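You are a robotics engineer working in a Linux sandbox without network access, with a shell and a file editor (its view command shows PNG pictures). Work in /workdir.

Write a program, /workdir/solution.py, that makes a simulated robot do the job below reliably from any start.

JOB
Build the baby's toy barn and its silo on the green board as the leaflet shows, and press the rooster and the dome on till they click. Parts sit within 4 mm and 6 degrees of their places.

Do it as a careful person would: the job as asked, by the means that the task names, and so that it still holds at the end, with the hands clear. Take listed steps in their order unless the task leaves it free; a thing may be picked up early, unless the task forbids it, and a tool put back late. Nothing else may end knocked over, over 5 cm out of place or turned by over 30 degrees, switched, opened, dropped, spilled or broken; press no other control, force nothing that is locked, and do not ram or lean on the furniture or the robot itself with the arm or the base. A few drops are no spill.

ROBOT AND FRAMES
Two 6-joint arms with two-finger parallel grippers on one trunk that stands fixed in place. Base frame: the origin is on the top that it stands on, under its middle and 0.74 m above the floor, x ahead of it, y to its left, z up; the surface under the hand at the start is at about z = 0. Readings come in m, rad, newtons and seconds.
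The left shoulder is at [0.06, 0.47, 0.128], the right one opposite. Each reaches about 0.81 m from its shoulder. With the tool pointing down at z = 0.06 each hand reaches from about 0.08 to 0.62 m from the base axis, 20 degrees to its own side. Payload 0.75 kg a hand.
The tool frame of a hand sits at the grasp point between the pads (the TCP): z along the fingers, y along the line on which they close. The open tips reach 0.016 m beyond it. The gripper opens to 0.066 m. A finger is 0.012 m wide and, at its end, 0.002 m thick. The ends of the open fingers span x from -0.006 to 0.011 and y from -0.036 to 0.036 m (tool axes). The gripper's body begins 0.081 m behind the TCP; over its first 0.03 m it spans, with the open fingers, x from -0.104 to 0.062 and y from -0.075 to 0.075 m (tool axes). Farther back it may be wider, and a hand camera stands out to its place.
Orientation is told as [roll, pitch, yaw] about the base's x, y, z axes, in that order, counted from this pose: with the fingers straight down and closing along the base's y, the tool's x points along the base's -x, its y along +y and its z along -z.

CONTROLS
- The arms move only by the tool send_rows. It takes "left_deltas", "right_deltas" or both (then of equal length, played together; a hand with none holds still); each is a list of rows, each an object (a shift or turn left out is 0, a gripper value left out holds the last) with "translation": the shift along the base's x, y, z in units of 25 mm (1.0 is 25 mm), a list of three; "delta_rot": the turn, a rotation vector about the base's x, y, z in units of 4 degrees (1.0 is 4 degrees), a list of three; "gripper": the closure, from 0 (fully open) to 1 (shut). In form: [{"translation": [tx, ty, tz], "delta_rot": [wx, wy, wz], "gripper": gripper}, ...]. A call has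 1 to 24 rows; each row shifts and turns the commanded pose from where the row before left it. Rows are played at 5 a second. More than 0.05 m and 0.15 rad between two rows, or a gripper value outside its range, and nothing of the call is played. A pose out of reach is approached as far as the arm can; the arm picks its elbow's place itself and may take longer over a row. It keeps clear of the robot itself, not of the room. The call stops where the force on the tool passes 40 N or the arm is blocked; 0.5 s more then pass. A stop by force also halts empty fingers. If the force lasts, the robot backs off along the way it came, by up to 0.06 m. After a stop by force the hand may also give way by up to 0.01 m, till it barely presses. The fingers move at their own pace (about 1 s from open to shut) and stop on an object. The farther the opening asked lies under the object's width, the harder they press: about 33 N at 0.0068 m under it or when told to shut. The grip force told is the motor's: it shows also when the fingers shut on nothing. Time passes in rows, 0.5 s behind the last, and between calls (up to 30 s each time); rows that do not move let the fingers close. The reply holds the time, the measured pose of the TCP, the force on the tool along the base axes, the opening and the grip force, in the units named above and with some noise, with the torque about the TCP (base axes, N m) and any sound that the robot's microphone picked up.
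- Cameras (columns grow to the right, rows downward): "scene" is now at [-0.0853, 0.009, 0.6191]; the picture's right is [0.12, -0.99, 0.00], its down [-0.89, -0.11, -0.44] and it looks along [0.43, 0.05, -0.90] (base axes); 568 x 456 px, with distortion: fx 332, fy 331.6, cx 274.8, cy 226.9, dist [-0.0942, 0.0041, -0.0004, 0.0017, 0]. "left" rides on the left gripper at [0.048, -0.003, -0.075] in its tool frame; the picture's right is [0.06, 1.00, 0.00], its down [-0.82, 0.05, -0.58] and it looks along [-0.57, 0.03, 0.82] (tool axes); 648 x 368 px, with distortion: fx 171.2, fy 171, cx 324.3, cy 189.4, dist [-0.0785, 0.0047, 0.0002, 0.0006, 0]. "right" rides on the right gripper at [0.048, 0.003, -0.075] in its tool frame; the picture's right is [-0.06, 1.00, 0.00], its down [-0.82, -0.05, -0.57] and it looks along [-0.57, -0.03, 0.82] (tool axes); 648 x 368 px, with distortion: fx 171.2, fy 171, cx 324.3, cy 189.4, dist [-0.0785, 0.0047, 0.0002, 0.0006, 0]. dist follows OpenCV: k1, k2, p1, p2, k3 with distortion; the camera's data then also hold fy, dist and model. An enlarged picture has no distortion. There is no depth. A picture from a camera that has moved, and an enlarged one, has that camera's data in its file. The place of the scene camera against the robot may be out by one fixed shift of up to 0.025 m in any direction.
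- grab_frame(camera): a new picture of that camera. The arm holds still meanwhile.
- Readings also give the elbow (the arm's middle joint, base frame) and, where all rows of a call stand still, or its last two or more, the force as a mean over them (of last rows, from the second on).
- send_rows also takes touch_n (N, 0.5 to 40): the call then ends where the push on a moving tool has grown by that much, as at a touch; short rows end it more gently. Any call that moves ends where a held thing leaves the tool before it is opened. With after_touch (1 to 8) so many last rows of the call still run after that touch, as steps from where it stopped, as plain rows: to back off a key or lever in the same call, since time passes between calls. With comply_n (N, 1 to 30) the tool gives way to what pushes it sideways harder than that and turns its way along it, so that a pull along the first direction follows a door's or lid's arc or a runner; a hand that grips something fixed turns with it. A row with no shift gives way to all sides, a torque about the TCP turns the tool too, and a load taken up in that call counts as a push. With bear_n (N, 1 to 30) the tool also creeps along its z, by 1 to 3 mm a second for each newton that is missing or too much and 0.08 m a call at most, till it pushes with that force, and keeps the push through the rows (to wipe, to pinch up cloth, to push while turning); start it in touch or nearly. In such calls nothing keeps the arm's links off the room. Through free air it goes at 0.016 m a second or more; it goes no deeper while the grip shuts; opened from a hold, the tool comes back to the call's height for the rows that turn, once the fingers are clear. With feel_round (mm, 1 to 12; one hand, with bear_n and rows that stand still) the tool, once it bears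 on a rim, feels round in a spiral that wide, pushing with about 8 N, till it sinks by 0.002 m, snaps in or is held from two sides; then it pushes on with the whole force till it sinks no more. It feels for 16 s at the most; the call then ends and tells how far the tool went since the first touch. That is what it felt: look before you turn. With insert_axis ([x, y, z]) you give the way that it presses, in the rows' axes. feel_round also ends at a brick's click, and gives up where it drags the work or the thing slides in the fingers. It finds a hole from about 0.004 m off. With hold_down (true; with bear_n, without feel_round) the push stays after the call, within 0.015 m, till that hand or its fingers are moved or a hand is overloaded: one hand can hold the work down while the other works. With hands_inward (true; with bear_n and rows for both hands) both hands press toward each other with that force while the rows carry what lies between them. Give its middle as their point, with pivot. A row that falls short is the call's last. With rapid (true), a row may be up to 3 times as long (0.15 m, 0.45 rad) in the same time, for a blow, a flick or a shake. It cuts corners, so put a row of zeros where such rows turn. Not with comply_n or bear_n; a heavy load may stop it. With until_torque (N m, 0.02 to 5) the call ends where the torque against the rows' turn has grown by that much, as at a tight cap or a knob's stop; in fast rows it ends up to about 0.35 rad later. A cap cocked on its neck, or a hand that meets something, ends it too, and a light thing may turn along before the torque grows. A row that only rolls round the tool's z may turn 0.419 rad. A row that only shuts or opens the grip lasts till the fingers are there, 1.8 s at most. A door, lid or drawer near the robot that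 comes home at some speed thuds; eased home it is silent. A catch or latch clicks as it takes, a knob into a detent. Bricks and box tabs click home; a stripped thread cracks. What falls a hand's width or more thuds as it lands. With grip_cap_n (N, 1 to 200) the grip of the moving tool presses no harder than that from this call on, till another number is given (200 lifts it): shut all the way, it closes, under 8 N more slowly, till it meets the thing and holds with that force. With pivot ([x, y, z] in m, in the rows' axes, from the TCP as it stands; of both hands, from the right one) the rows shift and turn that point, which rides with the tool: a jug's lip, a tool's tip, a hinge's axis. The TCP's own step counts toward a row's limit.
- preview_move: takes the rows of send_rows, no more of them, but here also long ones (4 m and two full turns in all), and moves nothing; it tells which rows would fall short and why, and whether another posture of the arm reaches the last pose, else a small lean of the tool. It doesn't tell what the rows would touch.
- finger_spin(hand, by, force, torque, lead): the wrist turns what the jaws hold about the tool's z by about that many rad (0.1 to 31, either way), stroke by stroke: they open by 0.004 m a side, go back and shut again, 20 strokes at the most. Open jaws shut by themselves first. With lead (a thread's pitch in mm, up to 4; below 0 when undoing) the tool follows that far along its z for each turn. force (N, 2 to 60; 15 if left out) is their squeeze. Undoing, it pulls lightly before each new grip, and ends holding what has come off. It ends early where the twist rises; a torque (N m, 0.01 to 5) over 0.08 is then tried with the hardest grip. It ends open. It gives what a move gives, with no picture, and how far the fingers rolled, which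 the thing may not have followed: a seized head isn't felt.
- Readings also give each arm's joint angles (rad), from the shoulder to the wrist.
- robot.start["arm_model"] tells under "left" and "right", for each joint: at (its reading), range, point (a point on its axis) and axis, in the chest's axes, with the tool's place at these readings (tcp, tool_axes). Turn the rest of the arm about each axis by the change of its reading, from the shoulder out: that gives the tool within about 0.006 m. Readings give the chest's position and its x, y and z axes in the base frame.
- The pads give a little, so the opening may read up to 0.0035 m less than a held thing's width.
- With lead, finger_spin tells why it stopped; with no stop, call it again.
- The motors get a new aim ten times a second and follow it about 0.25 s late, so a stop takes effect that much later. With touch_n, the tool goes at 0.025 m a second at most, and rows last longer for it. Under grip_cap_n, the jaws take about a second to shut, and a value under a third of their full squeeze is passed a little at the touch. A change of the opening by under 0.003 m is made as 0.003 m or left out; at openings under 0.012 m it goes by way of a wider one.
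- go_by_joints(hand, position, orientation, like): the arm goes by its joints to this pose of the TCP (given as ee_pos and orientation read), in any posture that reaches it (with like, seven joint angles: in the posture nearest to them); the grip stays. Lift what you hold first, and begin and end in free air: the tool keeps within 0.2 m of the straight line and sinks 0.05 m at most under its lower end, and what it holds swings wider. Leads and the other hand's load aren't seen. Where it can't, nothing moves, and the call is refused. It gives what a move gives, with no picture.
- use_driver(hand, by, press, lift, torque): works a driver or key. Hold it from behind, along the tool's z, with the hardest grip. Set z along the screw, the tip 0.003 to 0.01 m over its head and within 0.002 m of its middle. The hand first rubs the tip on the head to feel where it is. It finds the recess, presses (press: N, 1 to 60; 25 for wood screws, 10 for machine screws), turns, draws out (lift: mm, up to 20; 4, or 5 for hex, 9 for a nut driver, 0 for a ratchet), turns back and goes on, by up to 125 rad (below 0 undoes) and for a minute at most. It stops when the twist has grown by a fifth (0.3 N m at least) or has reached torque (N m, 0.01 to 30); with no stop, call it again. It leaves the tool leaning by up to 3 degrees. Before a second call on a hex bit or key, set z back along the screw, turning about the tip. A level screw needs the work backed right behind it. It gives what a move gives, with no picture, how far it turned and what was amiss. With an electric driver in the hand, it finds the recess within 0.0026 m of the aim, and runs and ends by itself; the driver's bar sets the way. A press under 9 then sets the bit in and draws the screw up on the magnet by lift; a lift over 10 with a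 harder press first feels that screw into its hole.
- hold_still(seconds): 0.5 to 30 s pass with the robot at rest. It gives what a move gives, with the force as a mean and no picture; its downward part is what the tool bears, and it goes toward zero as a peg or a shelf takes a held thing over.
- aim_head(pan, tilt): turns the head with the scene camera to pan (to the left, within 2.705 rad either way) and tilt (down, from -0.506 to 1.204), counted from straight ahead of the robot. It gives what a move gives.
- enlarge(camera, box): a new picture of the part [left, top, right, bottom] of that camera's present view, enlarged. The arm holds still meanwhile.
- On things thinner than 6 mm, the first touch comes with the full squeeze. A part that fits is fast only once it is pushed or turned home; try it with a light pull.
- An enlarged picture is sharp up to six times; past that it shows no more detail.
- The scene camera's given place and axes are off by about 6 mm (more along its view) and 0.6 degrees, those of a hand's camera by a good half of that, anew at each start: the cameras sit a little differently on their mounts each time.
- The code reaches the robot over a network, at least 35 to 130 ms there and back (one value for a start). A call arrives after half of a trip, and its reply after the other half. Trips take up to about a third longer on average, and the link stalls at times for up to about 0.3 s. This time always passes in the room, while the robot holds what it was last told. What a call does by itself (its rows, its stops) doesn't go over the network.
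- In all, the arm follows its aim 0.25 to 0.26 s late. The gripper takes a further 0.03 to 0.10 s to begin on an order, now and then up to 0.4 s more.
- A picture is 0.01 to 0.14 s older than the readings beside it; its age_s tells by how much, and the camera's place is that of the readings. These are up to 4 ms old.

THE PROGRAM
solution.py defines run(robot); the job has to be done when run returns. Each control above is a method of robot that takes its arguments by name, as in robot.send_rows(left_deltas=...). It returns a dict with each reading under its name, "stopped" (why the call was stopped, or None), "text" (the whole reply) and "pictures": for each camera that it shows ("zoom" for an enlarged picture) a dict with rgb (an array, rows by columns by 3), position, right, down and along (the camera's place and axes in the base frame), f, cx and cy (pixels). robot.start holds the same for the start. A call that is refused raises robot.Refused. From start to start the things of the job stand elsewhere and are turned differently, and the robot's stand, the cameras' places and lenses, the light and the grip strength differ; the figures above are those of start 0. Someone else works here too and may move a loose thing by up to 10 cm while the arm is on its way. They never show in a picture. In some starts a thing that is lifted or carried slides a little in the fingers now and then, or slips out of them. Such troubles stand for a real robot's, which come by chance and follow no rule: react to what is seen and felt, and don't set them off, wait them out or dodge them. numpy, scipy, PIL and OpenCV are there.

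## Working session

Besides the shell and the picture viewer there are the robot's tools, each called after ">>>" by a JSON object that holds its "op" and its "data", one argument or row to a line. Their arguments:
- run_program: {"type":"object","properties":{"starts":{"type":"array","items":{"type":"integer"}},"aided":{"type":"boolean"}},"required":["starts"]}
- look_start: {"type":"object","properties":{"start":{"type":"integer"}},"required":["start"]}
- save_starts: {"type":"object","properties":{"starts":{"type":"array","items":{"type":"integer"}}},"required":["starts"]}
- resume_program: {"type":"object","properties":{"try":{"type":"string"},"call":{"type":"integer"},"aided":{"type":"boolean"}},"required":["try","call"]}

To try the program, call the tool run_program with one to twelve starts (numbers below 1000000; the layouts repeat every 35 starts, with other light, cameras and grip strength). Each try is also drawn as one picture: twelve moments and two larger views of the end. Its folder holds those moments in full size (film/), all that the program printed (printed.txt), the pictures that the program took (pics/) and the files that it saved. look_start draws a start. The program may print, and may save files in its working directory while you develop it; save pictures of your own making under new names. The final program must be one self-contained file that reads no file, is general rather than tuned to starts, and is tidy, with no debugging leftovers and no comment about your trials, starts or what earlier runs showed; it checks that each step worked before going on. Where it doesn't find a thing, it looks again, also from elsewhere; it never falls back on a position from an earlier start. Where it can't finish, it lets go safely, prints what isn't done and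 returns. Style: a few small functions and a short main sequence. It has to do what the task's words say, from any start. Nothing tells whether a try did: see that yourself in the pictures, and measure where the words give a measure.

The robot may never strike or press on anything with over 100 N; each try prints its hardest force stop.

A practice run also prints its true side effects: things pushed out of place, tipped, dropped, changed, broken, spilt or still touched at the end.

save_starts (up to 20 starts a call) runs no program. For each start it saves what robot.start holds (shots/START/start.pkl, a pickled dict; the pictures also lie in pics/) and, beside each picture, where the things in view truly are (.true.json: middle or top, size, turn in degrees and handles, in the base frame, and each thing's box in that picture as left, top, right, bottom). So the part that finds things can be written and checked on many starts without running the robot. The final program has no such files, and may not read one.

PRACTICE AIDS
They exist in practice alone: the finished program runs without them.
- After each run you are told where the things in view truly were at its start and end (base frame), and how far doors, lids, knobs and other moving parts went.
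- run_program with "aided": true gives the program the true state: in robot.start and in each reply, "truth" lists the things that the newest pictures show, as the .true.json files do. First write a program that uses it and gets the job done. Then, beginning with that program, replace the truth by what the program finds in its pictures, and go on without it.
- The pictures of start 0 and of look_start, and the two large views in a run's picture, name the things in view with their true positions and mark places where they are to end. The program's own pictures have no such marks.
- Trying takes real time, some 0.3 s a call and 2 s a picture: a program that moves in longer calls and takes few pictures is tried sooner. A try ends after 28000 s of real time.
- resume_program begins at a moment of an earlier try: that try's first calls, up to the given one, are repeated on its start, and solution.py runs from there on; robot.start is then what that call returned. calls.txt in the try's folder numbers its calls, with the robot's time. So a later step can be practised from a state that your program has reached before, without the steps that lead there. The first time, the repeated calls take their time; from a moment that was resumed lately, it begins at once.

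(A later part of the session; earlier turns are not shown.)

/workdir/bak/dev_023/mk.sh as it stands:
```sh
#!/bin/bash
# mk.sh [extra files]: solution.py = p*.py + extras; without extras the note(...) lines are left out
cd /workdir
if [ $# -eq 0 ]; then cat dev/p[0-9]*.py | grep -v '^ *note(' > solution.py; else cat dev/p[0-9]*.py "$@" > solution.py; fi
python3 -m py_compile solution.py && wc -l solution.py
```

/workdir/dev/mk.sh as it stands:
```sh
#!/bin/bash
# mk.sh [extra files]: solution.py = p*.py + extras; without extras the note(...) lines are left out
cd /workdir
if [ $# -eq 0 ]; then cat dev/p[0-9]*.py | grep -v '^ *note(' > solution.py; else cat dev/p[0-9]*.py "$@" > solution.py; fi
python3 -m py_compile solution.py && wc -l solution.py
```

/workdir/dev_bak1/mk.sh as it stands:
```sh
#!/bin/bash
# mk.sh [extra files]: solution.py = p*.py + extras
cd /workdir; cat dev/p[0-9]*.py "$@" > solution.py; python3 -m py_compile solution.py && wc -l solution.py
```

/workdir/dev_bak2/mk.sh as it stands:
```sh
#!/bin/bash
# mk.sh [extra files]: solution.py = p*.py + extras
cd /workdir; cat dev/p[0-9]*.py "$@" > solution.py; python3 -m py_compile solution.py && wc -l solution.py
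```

```bash
cd /workdir && wc -l solution.py && python3 -m py_compile solution.py && grep -n -i -E "truth|pickle|open\(|debug|start [0-9]|trial" solution.py | head -20
```

```text
2077 solution.py
```

```bash
cd /workdir && cp solution.py /tmp/sol_before.py && bash dev/mk.sh && cmp solution.py /tmp/sol_before.py && echo same; ls runs | tail -5
```

```text
2077 solution.py
same
042_start168
042_start169
042_start170
042_start171
043_start170
```

>>> {"op": "run_program", "data": {
  "starts": [172,173,174,175,176,177,178,179,180,181,182,183],
  "aided": false
}}

```text
start 172: the program ran to its end; ended at 1158 s after 843 calls; force stops 0; side effects: none; picture: runs/044_start172/film.png
truly, at the start (base frame, m): barn board middle [0.187, 0.169, 0.065], turned -170.0 degrees; window wall middle [0.381, 0.388, 0.05], turned -89.0 degrees; end wall middle [0.331, 0.387, 0.05], turned -89.0 degrees; end wall middle [0.281, 0.386, 0.05], turned -89.0 degrees; door wall middle [0.231, 0.385, 0.05], turned -89.0 degrees; corner post middle [0.225, 0.551, 0.055], turned -87.0 degrees; corner post middle [0.281, 0.554, 0.055], turned -87.0 degrees; corner post middle [0.337, 0.556, 0.055], turned -87.0 degrees; corner post middle [0.393, 0.559, 0.055], turned -87.0 degrees; barn roof middle [0.377, -0.173, 0.049], turned -87.0 degrees; silo drum middle [0.405, 0.153, 0.024], turned 80.0 degrees; silo drum middle [0.251, -0.247, 0.024], turned -149.0 degrees; rooster vane middle [0.523, -0.227, 0.006], turned 95.0 degrees; silo dome middle [0.223, -0.081, 0.017], turned -85.0 degrees; slotted stand middle [0.306, 0.387, 0.011], turned -89.0 degrees; post holder middle [0.309, 0.555, 0.01], turned -87.0 degrees
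truly, at the end (base frame, m): barn board middle [0.187, 0.169, 0.065], turned -169.0 degrees; window wall middle [0.235, 0.129, 0.064], turned 10.0 degrees; end wall middle [0.295, 0.188, 0.064], turned -80.0 degrees; end wall middle [0.156, 0.164, 0.064], turned -79.0 degrees; door wall middle [0.217, 0.223, 0.064], turned 10.0 degrees; corner post middle [0.148, 0.211, 0.058], turned -169.0 degrees; corner post middle [0.166, 0.116, 0.058], turned -80.0 degrees; corner post middle [0.286, 0.236, 0.058], turned -170.0 degrees; corner post middle [0.304, 0.142, 0.058], turned -170.0 degrees; barn roof middle [0.226, 0.177, 0.149], turned 10.0 degrees; silo drum middle [0.088, 0.15, 0.046], turned -145.0 degrees; silo drum middle [0.088, 0.151, 0.094], turned -21.0 degrees; rooster vane middle [0.228, 0.177, 0.214], turned -170.0 degrees; silo dome middle [0.088, 0.151, 0.135], turned 47.0 degrees; slotted stand middle [0.303, 0.387, 0.011], turned -89.0 degrees; post holder middle [0.306, 0.555, 0.01], turned -87.0 degrees
Mishap: the left arm was stopped: stopped in row 22 (left hand): the held thing left the tool; the commanded pose is now the measured one
Done: the barn and its silo stand, and the rooster and the dome have clicked.

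start 173: the program ran to its end; ended at 1369 s after 943 calls; force stops 0; side effects: none; picture: runs/044_start173/film.png
truly, at the start (base frame, m): barn board middle [0.275, -0.053, 0.065], turned 24.0 degrees; window wall middle [0.395, 0.174, 0.05], turned -90.0 degrees; end wall middle [0.345, 0.174, 0.05], turned -90.0 degrees; end wall middle [0.295, 0.173, 0.05], turned -90.0 degrees; door wall middle [0.245, 0.173, 0.05], turned -90.0 degrees; corner post middle [0.212, 0.363, 0.055], turned -91.0 degrees; corner post middle [0.268, 0.363, 0.055], turned -91.0 degrees; corner post middle [0.324, 0.362, 0.055], turned -91.0 degrees; corner post middle [0.38, 0.361, 0.055], turned -91.0 degrees; barn roof middle [0.399, -0.301, 0.049], turned -90.0 degrees; silo drum middle [0.271, -0.466, 0.024], turned -17.0 degrees; silo drum middle [0.274, -0.353, 0.024], turned -64.0 degrees; rooster vane middle [0.286, -0.247, 0.006], turned 104.0 degrees; silo dome middle [0.441, -0.498, 0.017], turned -73.0 degrees; slotted stand middle [0.32, 0.173, 0.011], turned -90.0 degrees; post holder middle [0.296, 0.362, 0.01], turned -91.0 degrees
truly, at the end (base frame, m): barn board middle [0.275, -0.053, 0.065], turned 24.0 degrees; window wall middle [0.218, -0.025, 0.064], turned -156.0 degrees; end wall middle [0.173, -0.096, 0.064], turned -66.0 degrees; end wall middle [0.302, -0.04, 0.064], turned -66.0 degrees; door wall middle [0.256, -0.113, 0.064], turned -156.0 degrees; corner post middle [0.321, -0.085, 0.058], turned -66.0 degrees; corner post middle [0.193, -0.141, 0.058], turned 24.0 degrees; corner post middle [0.283, 0.003, 0.058], turned 24.0 degrees; corner post middle [0.154, -0.053, 0.058], turned -66.0 degrees; barn roof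 middle [0.238, -0.068, 0.149], turned 23.0 degrees; silo drum middle [0.366, -0.013, 0.046], turned -131.0 degrees; silo drum middle [0.366, -0.013, 0.094], turned 142.0 degrees; rooster vane middle [0.236, -0.069, 0.214], turned 23.0 degrees; silo dome middle [0.366, -0.013, 0.135], turned 109.0 degrees; post holder middle [0.288, 0.363, 0.01], turned -91.0 degrees; slotted stand middle [0.318, 0.174, 0.011], turned -90.0 degrees
Mishap: the left arm was stopped: stopped in row 7 (left hand): the held thing left the tool; the commanded pose is now the measured one
Mishap: the roof is not where it was
Done: the barn and its silo stand, and the rooster and the dome have clicked.

start 174: the program ran to its end; ended at 1048 s after 740 calls; force stops 0; side effects: none; picture: runs/044_start174/film.png
truly, at the start (base frame, m): barn board middle [0.172, -0.076, 0.065], turned 83.0 degrees; window wall middle [0.394, 0.187, 0.05], turned -82.0 degrees; end wall middle [0.344, 0.18, 0.05], turned -82.0 degrees; end wall middle [0.295, 0.174, 0.05], turned -82.0 degrees; door wall middle [0.245, 0.167, 0.05], turned -82.0 degrees; corner post middle [0.253, 0.372, 0.055], turned -101.0 degrees; corner post middle [0.308, 0.361, 0.055], turned -101.0 degrees; corner post middle [0.363, 0.35, 0.055], turned -101.0 degrees; corner post middle [0.417, 0.339, 0.055], turned -101.0 degrees; barn roof middle [0.363, -0.478, 0.049], turned 1.0 degrees; silo drum middle [0.195, -0.414, 0.024], turned 56.0 degrees; silo drum middle [0.341, -0.171, 0.024], turned 116.0 degrees; rooster vane middle [0.287, -0.335, 0.006], turned -139.0 degrees; silo dome middle [0.522, -0.458, 0.017], turned -140.0 degrees; slotted stand middle [0.319, 0.177, 0.011], turned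 -82.0 degrees; post holder middle [0.335, 0.355, 0.01], turned -101.0 degrees
truly, at the end (base frame, m): barn board middle [0.172, -0.076, 0.065], turned 83.0 degrees; window wall middle [0.12, -0.11, 0.064], turned -97.0 degrees; end wall middle [0.158, -0.185, 0.064], turned 173.0 degrees; end wall middle [0.175, -0.046, 0.064], turned -7.0 degrees; door wall middle [0.216, -0.121, 0.064], turned 83.0 degrees; corner post middle [0.111, -0.179, 0.058], turned 84.0 degrees; corner post middle [0.224, -0.052, 0.058], turned -96.0 degrees; corner post middle [0.128, -0.04, 0.058], turned -97.0 degrees; corner post middle [0.207, -0.191, 0.058], turned -97.0 degrees; barn roof middle [0.167, -0.116, 0.149], turned 83.0 degrees; silo drum middle [0.184, 0.024, 0.094], turned 115.0 degrees; silo drum middle [0.184, 0.023, 0.046], turned 81.0 degrees; rooster vane middle [0.167, -0.118, 0.214], turned 83.0 degrees; silo dome middle [0.184, 0.024, 0.135], turned -174.0 degrees; post holder middle [0.332, 0.356, 0.01], turned -102.0 degrees; slotted stand middle [0.319, 0.177, 0.011], turned -82.0 degrees
Done: the barn and its silo stand, and the rooster and the dome have clicked.

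start 175: the program ran to its end; ended at 1032 s after 746 calls; force stops 0; side effects: none; picture: runs/044_start175/film.png
truly, at the start (base frame, m): barn board middle [0.22, 0.095, 0.065], turned 10.0 degrees; window wall middle [0.383, 0.365, 0.05], turned -58.0 degrees; end wall middle [0.341, 0.339, 0.05], turned -58.0 degrees; end wall middle [0.298, 0.312, 0.05], turned -58.0 degrees; door wall middle [0.256, 0.286, 0.05], turned -58.0 degrees; corner post middle [0.257, 0.564, 0.055], turned -114.0 degrees; corner post middle [0.309, 0.541, 0.055], turned -114.0 degrees; corner post middle [0.36, 0.518, 0.055], turned -114.0 degrees; corner post middle [0.411, 0.495, 0.055], turned -114.0 degrees; barn roof middle [0.406, -0.14, 0.049], turned -81.0 degrees; silo drum middle [0.218, -0.153, 0.024], turned 71.0 degrees; silo drum middle [0.195, -0.387, 0.024], turned -135.0 degrees; rooster vane middle [0.276, -0.419, 0.006], turned -176.0 degrees; silo dome middle [0.442, -0.333, 0.017], turned -119.0 degrees; slotted stand middle [0.32, 0.325, 0.011], turned -58.0 degrees; barn leaflet middle [0.617, 0.102, 0.133], turned -95.0 degrees
truly, at the end (base frame, m): barn board middle [0.22, 0.095, 0.065], turned 10.0 degrees; window wall middle [0.172, 0.136, 0.064], turned 10.0 degrees; end wall middle [0.112, 0.077, 0.064], turned 100.0 degrees; end wall middle [0.25, 0.101, 0.064], turned 100.0 degrees; door wall middle [0.189, 0.041, 0.064], turned -170.0 degrees; corner post middle [0.258, 0.053, 0.058], turned -170.0 degrees; corner post middle [0.241, 0.148, 0.058], turned -170.0 degrees; corner post middle [0.12, 0.029, 0.058], turned -170.0 degrees; corner post middle [0.103, 0.124, 0.058], turned -170.0 degrees; barn roof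 middle [0.18, 0.088, 0.149], turned 10.0 degrees; silo drum middle [0.319, 0.112, 0.046], turned -19.0 degrees; silo drum middle [0.319, 0.112, 0.094], turned 119.0 degrees; rooster vane middle [0.178, 0.088, 0.214], turned 10.0 degrees; silo dome middle [0.318, 0.112, 0.135], turned -90.0 degrees; post holder middle [0.331, 0.53, 0.01], turned -114.0 degrees; slotted stand middle [0.32, 0.325, 0.011], turned -58.0 degrees
Done: the barn and its silo stand, and the rooster and the dome have clicked.

start 176: the program ran to its end; ended at 1124 s after 825 calls; force stops 0; side effects: none; picture: runs/044_start176/film.png
truly, at the start (base frame, m): barn board middle [0.304, -0.158, 0.065], turned 171.0 degrees; window wall middle [0.309, 0.152, 0.05], turned -85.0 degrees; end wall middle [0.259, 0.148, 0.05], turned -85.0 degrees; end wall middle [0.209, 0.144, 0.05], turned -85.0 degrees; door wall middle [0.159, 0.139, 0.05], turned -85.0 degrees; corner post middle [0.204, 0.302, 0.055], turned -66.0 degrees; corner post middle [0.256, 0.325, 0.055], turned -66.0 degrees; corner post middle [0.307, 0.347, 0.055], turned -66.0 degrees; corner post middle [0.358, 0.37, 0.055], turned -66.0 degrees; barn roof middle [0.38, -0.392, 0.049], turned -94.0 degrees; silo drum middle [0.22, -0.004, 0.024], turned -130.0 degrees; silo drum middle [0.179, -0.388, 0.024], turned -167.0 degrees; rooster vane middle [0.213, -0.494, 0.006], turned -166.0 degrees; silo dome middle [0.555, -0.472, 0.017], turned 41.0 degrees; slotted stand middle [0.234, 0.146, 0.011], turned -85.0 degrees; farm animals box middle [0.725, -0.57, 0.07], turned -97.0 degrees
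truly, at the end (base frame, m): barn board middle [0.305, -0.158, 0.065], turned 171.0 degrees; window wall middle [0.337, -0.212, 0.064], turned 171.0 degrees; end wall middle [0.275, -0.154, 0.064], turned -99.0 degrees; end wall middle [0.413, -0.175, 0.064], turned -99.0 degrees; door wall middle [0.352, -0.117, 0.064], turned 171.0 degrees; corner post middle [0.283, -0.106, 0.058], turned -9.0 degrees; corner post middle [0.268, -0.201, 0.058], turned -9.0 degrees; corner post middle [0.421, -0.128, 0.058], turned -9.0 degrees; corner post middle [0.406, -0.223, 0.058], turned -99.0 degrees; barn roof middle [0.345, -0.165, 0.149], turned 171.0 degrees; silo drum middle [0.206, -0.142, 0.046], turned -144.0 degrees; silo drum middle [0.206, -0.143, 0.094], turned -57.0 degrees; rooster vane middle [0.347, -0.165, 0.214], turned 171.0 degrees; silo dome middle [0.206, -0.143, 0.135], turned 177.0 degrees; post holder middle [0.277, 0.336, 0.01], turned -67.0 degrees
Mishap: the dome is not home yet
Done: the barn and its silo stand, and the rooster and the dome have clicked.

start 177: the program ran to its end; ended at 1025 s after 784 calls; force stops 0; side effects: none; picture: runs/044_start177/film.png
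truly, at the start (base frame, m): barn board middle [0.263, -0.017, 0.065], turned 179.0 degrees; window wall middle [0.453, 0.163, 0.05], turned -93.0 degrees; end wall middle [0.403, 0.166, 0.05], turned -93.0 degrees; end wall middle [0.353, 0.168, 0.05], turned -93.0 degrees; door wall middle [0.303, 0.171, 0.05], turned -93.0 degrees; corner post middle [0.292, 0.38, 0.055], turned -108.0 degrees; corner post middle [0.345, 0.362, 0.055], turned -108.0 degrees; corner post middle [0.398, 0.345, 0.055], turned -108.0 degrees; corner post middle [0.451, 0.327, 0.055], turned -108.0 degrees; barn roof middle [0.443, -0.378, 0.049], turned -133.0 degrees; silo drum middle [0.195, -0.268, 0.024], turned 41.0 degrees; silo drum middle [0.268, -0.489, 0.024], turned 158.0 degrees; rooster vane middle [0.363, -0.164, 0.006], turned 119.0 degrees; silo dome middle [0.351, -0.579, 0.017], turned -95.0 degrees; slotted stand middle [0.378, 0.167, 0.011], turned -93.0 degrees; post holder middle [0.372, 0.353, 0.01], turned -108.0 degrees
truly, at the end (base frame, m): barn board middle [0.263, -0.017, 0.065], turned 179.0 degrees; window wall middle [0.303, -0.066, 0.064], turned 179.0 degrees; end wall middle [0.373, -0.018, 0.064], turned -91.0 degrees; end wall middle [0.234, -0.016, 0.064], turned -91.0 degrees; door wall middle [0.304, 0.03, 0.064], turned -1.0 degrees; corner post middle [0.234, 0.032, 0.058], turned -1.0 degrees; corner post middle [0.233, -0.065, 0.058], turned 179.0 degrees; corner post middle [0.374, 0.03, 0.058], turned -1.0 degrees; corner post middle [0.373, -0.067, 0.058], turned -1.0 degrees; barn roof middle [0.303, -0.018, 0.149], turned 179.0 degrees; silo drum middle [0.163, -0.015, 0.094], turned 41.0 degrees; silo drum middle [0.164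, -0.015, 0.046], turned 79.0 degrees; rooster vane middle [0.305, -0.018, 0.214], turned 179.0 degrees; silo dome middle [0.163, -0.015, 0.135], turned -55.0 degrees; post holder middle [0.37, 0.354, 0.01], turned -108.0 degrees
Done: the barn and its silo stand, and the rooster and the dome have clicked.

start 178: the program ran to its end; ended at 988 s after 737 calls; force stops 0; side effects: none; picture: runs/044_start178/film.png
truly, at the start (base frame, m): barn board middle [0.28, 0.119, 0.065], turned -37.0 degrees; window wall middle [0.463, 0.384, 0.05], turned -89.0 degrees; end wall middle [0.413, 0.383, 0.05], turned -89.0 degrees; end wall middle [0.363, 0.383, 0.05], turned -89.0 degrees; door wall middle [0.313, 0.382, 0.05], turned -89.0 degrees; corner post middle [0.217, 0.551, 0.055], turned -84.0 degrees; corner post middle [0.272, 0.557, 0.055], turned -84.0 degrees; corner post middle [0.328, 0.562, 0.055], turned -84.0 degrees; corner post middle [0.384, 0.568, 0.055], turned -84.0 degrees; barn roof middle [0.342, -0.163, 0.049], turned -162.0 degrees; silo drum middle [0.162, -0.254, 0.024], turned -175.0 degrees; silo drum middle [0.549, -0.244, 0.024], turned -9.0 degrees; rooster vane middle [0.143, -0.086, 0.006], turned -177.0 degrees; silo dome middle [0.301, -0.384, 0.017], turned -14.0 degrees; slotted stand middle [0.388, 0.383, 0.011], turned -89.0 degrees; post holder middle [0.3, 0.559, 0.01], turned -84.0 degrees
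truly, at the end (base frame, m): barn board middle [0.28, 0.119, 0.065], turned -36.0 degrees; window wall middle [0.276, 0.182, 0.064], turned -36.0 degrees; end wall middle [0.192, 0.185, 0.064], turned -127.0 degrees; end wall middle [0.304, 0.102, 0.064], turned 54.0 degrees; door wall middle [0.219, 0.105, 0.064], turned -37.0 degrees; corner post middle [0.275, 0.063, 0.058], turned 144.0 degrees; corner post middle [0.332, 0.14, 0.058], turned -126.0 degrees; corner post middle [0.163, 0.146, 0.058], turned 143.0 degrees; corner post middle [0.22, 0.223, 0.058], turned 144.0 degrees; barn roof middle [0.247, 0.144, 0.149], turned 143.0 degrees; silo drum middle [0.36, 0.06, 0.046], turned 148.0 degrees; silo drum middle [0.361, 0.06, 0.094], turned 11.0 degrees; rooster vane middle [0.246, 0.145, 0.214], turned -37.0 degrees; silo dome middle [0.36, 0.059, 0.135], turned -23.0 degrees; post holder middle [0.296, 0.559, 0.01], turned -84.0 degrees; slotted stand middle [0.386, 0.383, 0.011], turned -89.0 degrees
Done: the barn and its silo stand, and the rooster and the dome have clicked.

start 179: the program ran to its end; ended at 953 s after 769 calls; force stops 0; side effects: none; picture: runs/044_start179/film.png
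truly, at the start (base frame, m): barn board middle [0.296, -0.036, 0.065], turned 2.0 degrees; window wall middle [0.278, 0.246, 0.05], turned -65.0 degrees; end wall middle [0.232, 0.225, 0.05], turned -65.0 degrees; end wall middle [0.187, 0.204, 0.05], turned -65.0 degrees; door wall middle [0.142, 0.183, 0.05], turned -65.0 degrees; corner post middle [0.391, 0.412, 0.055], turned -121.0 degrees; corner post middle [0.439, 0.384, 0.055], turned -121.0 degrees; corner post middle [0.488, 0.355, 0.055], turned -121.0 degrees; corner post middle [0.536, 0.327, 0.055], turned -121.0 degrees; barn roof middle [0.37, -0.239, 0.049], turned -77.0 degrees; silo drum middle [0.2, -0.194, 0.024], turned 22.0 degrees; silo drum middle [0.153, -0.364, 0.024], turned -1.0 degrees; rooster vane middle [0.233, -0.282, 0.006], turned -39.0 degrees; silo dome middle [0.416, -0.443, 0.017], turned -53.0 degrees; slotted stand middle [0.21, 0.214, 0.011], turned -65.0 degrees; post holder middle [0.464, 0.369, 0.01], turned -121.0 degrees
truly, at the end (base frame, m): barn board middle [0.296, -0.036, 0.065], turned 2.0 degrees; window wall middle [0.253, 0.011, 0.064], turned -178.0 degrees; end wall middle [0.186, -0.039, 0.064], turned -88.0 degrees; end wall middle [0.325, -0.034, 0.064], turned -87.0 degrees; door wall middle [0.258, -0.084, 0.064], turned -178.0 degrees; corner post middle [0.188, -0.088, 0.058], turned -178.0 degrees; corner post middle [0.324, 0.014, 0.058], turned -178.0 degrees; corner post middle [0.328, -0.082, 0.058], turned 92.0 degrees; corner post middle [0.183, 0.008, 0.058], turned -178.0 degrees; barn roof middle [0.256, -0.036, 0.149], turned 2.0 degrees; silo drum middle [0.395, -0.031, 0.046], turned 2.0 degrees; silo drum middle [0.395,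 -0.031, 0.094], turned -102.0 degrees; rooster vane middle [0.254, -0.036, 0.214], turned 2.0 degrees; silo dome middle [0.396, -0.031, 0.135], turned 50.0 degrees; post holder middle [0.462, 0.37, 0.01], turned -120.0 degrees; slotted stand middle [0.21, 0.215, 0.011], turned -65.0 degrees
Done: the barn and its silo stand, and the rooster and the dome have clicked.

start 180: the program ran to its end; ended at 1011 s after 756 calls; force stops 0; side effects: none; picture: runs/044_start180/film.png
truly, at the start (base frame, m): barn board middle [0.301, 0.13, 0.065], turned 86.0 degrees; window wall middle [0.455, 0.371, 0.05], turned -96.0 degrees; end wall middle [0.405, 0.376, 0.05], turned -96.0 degrees; end wall middle [0.355, 0.38, 0.05], turned -96.0 degrees; door wall middle [0.306, 0.385, 0.05], turned -96.0 degrees; corner post middle [0.214, 0.525, 0.055], turned -80.0 degrees; corner post middle [0.27, 0.535, 0.055], turned -80.0 degrees; corner post middle [0.325, 0.545, 0.055], turned -80.0 degrees; corner post middle [0.38, 0.555, 0.055], turned -80.0 degrees; barn roof middle [0.431, -0.177, 0.049], turned 100.0 degrees; silo drum middle [0.156, -0.004, 0.024], turned 159.0 degrees; silo drum middle [0.087, -0.179, 0.024], turned 30.0 degrees; rooster vane middle [0.245, -0.345, 0.006], turned -35.0 degrees; silo dome middle [0.101, -0.324, 0.017], turned 59.0 degrees; slotted stand middle [0.38, 0.378, 0.011], turned -96.0 degrees; post holder middle [0.297, 0.54, 0.01], turned -80.0 degrees
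truly, at the end (base frame, m): barn board middle [0.301, 0.13, 0.065], turned 86.0 degrees; window wall middle [0.25, 0.094, 0.064], turned -94.0 degrees; end wall middle [0.293, 0.02, 0.064], turned -4.0 degrees; end wall middle [0.303, 0.161, 0.064], turned 176.0 degrees; door wall middle [0.346, 0.087, 0.064], turned 86.0 degrees; corner post middle [0.351, 0.157, 0.058], turned -94.0 degrees; corner post middle [0.255, 0.164, 0.058], turned -94.0 degrees; corner post middle [0.341, 0.017, 0.058], turned -4.0 degrees; corner post middle [0.245, 0.024, 0.058], turned -95.0 degrees; barn roof middle [0.297, 0.09, 0.149], turned 86.0 degrees; silo drum middle [0.309, 0.23, 0.094], turned 42.0 degrees; silo drum middle [0.308, 0.23, 0.046], turned 19.0 degrees; rooster vane middle [0.297, 0.088, 0.214], turned 85.0 degrees; silo dome middle [0.308, 0.23, 0.135], turned -170.0 degrees; post holder middle [0.291, 0.538, 0.01], turned -80.0 degrees; slotted stand middle [0.377, 0.379, 0.011], turned -96.0 degrees
Mishap: the left arm was stopped: stopped in row 8 (left hand): the held thing left the tool; the commanded pose is now the measured one
Mishap: the right arm was stopped: stopped in row 6 (right hand): the held thing left the tool; the commanded pose is now the measured one
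Done: the barn and its silo stand, and the rooster and the dome have clicked.

start 181: the program ran to its end; ended at 1013 s after 773 calls; force stops 0; side effects: none; picture: runs/044_start181/film.png
truly, at the start (base frame, m): barn board middle [0.228, -0.067, 0.065], turned -28.0 degrees; window wall middle [0.318, 0.183, 0.05], turned -85.0 degrees; end wall middle [0.269, 0.179, 0.05], turned -85.0 degrees; end wall middle [0.219, 0.175, 0.05], turned -85.0 degrees; door wall middle [0.169, 0.171, 0.05], turned -85.0 degrees; corner post middle [0.15, 0.321, 0.055], turned -71.0 degrees; corner post middle [0.202, 0.339, 0.055], turned -71.0 degrees; corner post middle [0.255, 0.357, 0.055], turned -71.0 degrees; corner post middle [0.308, 0.376, 0.055], turned -71.0 degrees; barn roof middle [0.433, -0.37, 0.049], turned -127.0 degrees; silo drum middle [0.241, -0.455, 0.024], turned -72.0 degrees; silo drum middle [0.039, -0.277, 0.024], turned -13.0 degrees; rooster vane middle [0.228, -0.367, 0.006], turned 51.0 degrees; silo dome middle [0.18, -0.616, 0.017], turned 64.0 degrees; slotted stand middle [0.244, 0.177, 0.011], turned -85.0 degrees; barn leaflet middle [0.561, -0.007, 0.133], turned -80.0 degrees
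truly, at the end (base frame, m): barn board middle [0.228, -0.067, 0.065], turned -28.0 degrees; window wall middle [0.214, -0.005, 0.064], turned 153.0 degrees; end wall middle [0.131, -0.015, 0.064], turned 62.0 degrees; end wall middle [0.256, -0.08, 0.064], turned 62.0 degrees; door wall middle [0.171, -0.09, 0.064], turned -28.0 degrees; corner post middle [0.233, -0.123, 0.058], turned 62.0 degrees; corner post middle [0.278, -0.038, 0.058], turned -28.0 degrees; corner post middle [0.109, -0.058, 0.058], turned -27.0 degrees; corner post middle [0.153, 0.028, 0.058], turned -28.0 degrees; barn roof middle [0.194, -0.048, 0.149], turned 152.0 degrees; silo drum middle [0.317, -0.112, 0.094], turned -122.0 degrees; silo drum middle [0.317, -0.113, 0.046], turned -105.0 degrees; rooster vane middle [0.192, -0.047, 0.214], turned -27.0 degrees; silo dome middle [0.317, -0.113, 0.135], turned -19.0 degrees; post holder middle [0.226, 0.348, 0.01], turned -71.0 degrees; slotted stand middle [0.242, 0.177, 0.011], turned -85.0 degrees
Mishap: the dome is not home yet
Done: the barn and its silo stand, and the rooster and the dome have clicked.

start 182: the program ran to its end; ended at 943 s after 702 calls; force stops 0; side effects: none; picture: runs/044_start182/film.png
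truly, at the start (base frame, m): barn board middle [0.344, 0.128, 0.065], turned -93.0 degrees; window wall middle [0.424, 0.366, 0.05], turned -94.0 degrees; end wall middle [0.374, 0.37, 0.05], turned -94.0 degrees; end wall middle [0.324, 0.374, 0.05], turned -94.0 degrees; door wall middle [0.275, 0.378, 0.05], turned -94.0 degrees; corner post middle [0.218, 0.584, 0.055], turned -112.0 degrees; corner post middle [0.27, 0.563, 0.055], turned -112.0 degrees; corner post middle [0.322, 0.542, 0.055], turned -112.0 degrees; corner post middle [0.374, 0.521, 0.055], turned -112.0 degrees; barn roof middle [0.317, -0.159, 0.049], turned -94.0 degrees; silo drum middle [0.297, -0.384, 0.024], turned -17.0 degrees; silo drum middle [0.064, -0.154, 0.024], turned 73.0 degrees; rooster vane middle [0.093, -0.293, 0.006], turned -153.0 degrees; silo dome middle [0.561, -0.304, 0.017], turned -91.0 degrees; slotted stand middle [0.349, 0.372, 0.011], turned -94.0 degrees; post holder middle [0.296, 0.552, 0.01], turned -112.0 degrees
truly, at the end (base frame, m): barn board middle [0.344, 0.128, 0.065], turned -93.0 degrees; window wall middle [0.394, 0.166, 0.064], turned 87.0 degrees; end wall middle [0.349, 0.238, 0.064], turned 176.0 degrees; end wall middle [0.343, 0.099, 0.064], turned -3.0 degrees; door wall middle [0.298, 0.171, 0.064], turned -93.0 degrees; corner post middle [0.295, 0.101, 0.058], turned 88.0 degrees; corner post middle [0.391, 0.096, 0.058], turned 87.0 degrees; corner post middle [0.301, 0.241, 0.058], turned 86.0 degrees; corner post middle [0.397, 0.235, 0.058], turned 87.0 degrees; barn roof middle [0.346, 0.167, 0.149], turned -93.0 degrees; silo drum middle [0.339, 0.028, 0.094], turned -31.0 degrees; silo drum middle [0.339, 0.029,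 0.046], turned 42.0 degrees; rooster vane middle [0.346, 0.17, 0.214], turned -92.0 degrees; silo dome middle [0.339, 0.028, 0.135], turned 56.0 degrees; post holder middle [0.295, 0.552, 0.01], turned -112.0 degrees; slotted stand middle [0.347, 0.373, 0.011], turned -95.0 degrees
Done: the barn and its silo stand, and the rooster and the dome have clicked.

start 183: the program ran to its end; ended at 1026 s after 787 calls; force stops 0; side effects: none; picture: runs/044_start183/film.png
truly, at the start (base frame, m): barn board middle [0.237, -0.087, 0.065], turned -89.0 degrees; window wall middle [0.412, 0.159, 0.05], turned -100.0 degrees; end wall middle [0.363, 0.167, 0.05], turned -100.0 degrees; end wall middle [0.314, 0.175, 0.05], turned -100.0 degrees; door wall middle [0.264, 0.184, 0.05], turned -100.0 degrees; corner post middle [0.289, 0.328, 0.055], turned -71.0 degrees; corner post middle [0.342, 0.345, 0.055], turned -71.0 degrees; corner post middle [0.395, 0.363, 0.055], turned -71.0 degrees; corner post middle [0.448, 0.381, 0.055], turned -71.0 degrees; barn roof middle [0.539, -0.357, 0.049], turned 72.0 degrees; silo drum middle [0.374, -0.011, 0.024], turned -146.0 degrees; silo drum middle [0.376, -0.153, 0.024], turned -150.0 degrees; rooster vane middle [0.321, -0.332, 0.006], turned 124.0 degrees; silo dome middle [0.024, -0.26, 0.017], turned 54.0 degrees; slotted stand middle [0.338, 0.171, 0.011], turned -100.0 degrees; barn leaflet middle [0.613, 0.011, 0.133], turned -89.0 degrees
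truly, at the end (base frame, m): barn board middle [0.237, -0.088, 0.065], turned -89.0 degrees; window wall middle [0.285, -0.046, 0.064], turned -89.0 degrees; end wall middle [0.236, 0.023, 0.064], turned 1.0 degrees; end wall middle [0.238, -0.117, 0.064], turned -179.0 degrees; door wall middle [0.189, -0.049, 0.064], turned -89.0 degrees; corner post middle [0.19, -0.119, 0.058], turned 1.0 degrees; corner post middle [0.286, -0.117, 0.058], turned 1.0 degrees; corner post middle [0.188, 0.022, 0.058], turned -88.0 degrees; corner post middle [0.284, 0.023, 0.058], turned -89.0 degrees; barn roof middle [0.236, -0.048, 0.149], turned 91.0 degrees; silo drum middle [0.238, -0.187, 0.094], turned -173.0 degrees; silo drum middle [0.238, -0.187, 0.046], turned 179.0 degrees; rooster vane middle [0.236, -0.046, 0.214], turned -89.0 degrees; silo dome middle [0.238, -0.187, 0.135], turned 23.0 degrees; post holder middle [0.366, 0.354, 0.01], turned -71.0 degrees
Mishap: the right arm was stopped: stopped in row 5 (right hand): the held thing left the tool; the commanded pose is now the measured one
Done: the barn and its silo stand, and the rooster and the dome have clicked.
```

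```bash
cd /workdir && cp solution.py bak/solution_044.py && ls runs/044_start172 && ls runs/044_start172/film | head -20 && for s in 172 173 174 175 176 177 178 179 180 181 182 183; do echo "== $s"; cat runs/044_start$s/printed.txt; done; ls start0/pics; cat start0/pics/*true* 2>/dev/null | head -c 3000
```

```text
calls.txt
film
film.png
pics
printed.txt
solution.py
00_0s.png
01_45s.png
02_87s.png
03_138s.png
04_193s.png
05_278s.png
06_349s.png
07_491s.png
08_686s.png
09_857s.png
10_1013s.png
11_1158s.png
== 172
Mishap: the left arm was stopped: stopped in row 22 (left hand): the held thing left the tool; the commanded pose is now the measured one
Done: the barn and its silo stand, and the rooster and the dome have clicked.
== 173
Mishap: the left arm was stopped: stopped in row 7 (left hand): the held thing left the tool; the commanded pose is now the measured one
Mishap: the roof is not where it was
Done: the barn and its silo stand, and the rooster and the dome have clicked.
== 174
Done: the barn and its silo stand, and the rooster and the dome have clicked.
== 175
Done: the barn and its silo stand, and the rooster and the dome have clicked.
== 176
Mishap: the dome is not home yet
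Done: the barn and its silo stand, and the rooster and the dome have clicked.
== 177
Done: the barn and its silo stand, and the rooster and the dome have clicked.
== 178
Done: the barn and its silo stand, and the rooster and the dome have clicked.
== 179
Done: the barn and its silo stand, and the rooster and the dome have clicked.
== 180
Mishap: the left arm was stopped: stopped in row 8 (left hand): the held thing left the tool; the commanded pose is now the measured one
Mishap: the right arm was stopped: stopped in row 6 (right hand): the held thing left the tool; the commanded pose is now the measured one
Done: the barn and its silo stand, and the rooster and the dome have clicked.
== 181
Mishap: the dome is not home yet
Done: the barn and its silo stand, and the rooster and the dome have clicked.
== 182
Done: the barn and its silo stand, and the rooster and the dome have clicked.
== 183
Mishap: the right arm was stopped: stopped in row 5 (right hand): the held thing left the tool; the commanded pose is now the measured one
Done: the barn and its silo stand, and the rooster and the dome have clicked.
000_left.json
000_left.png
000_right.json
000_right.png
000_scene.json
000_scene.png
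```

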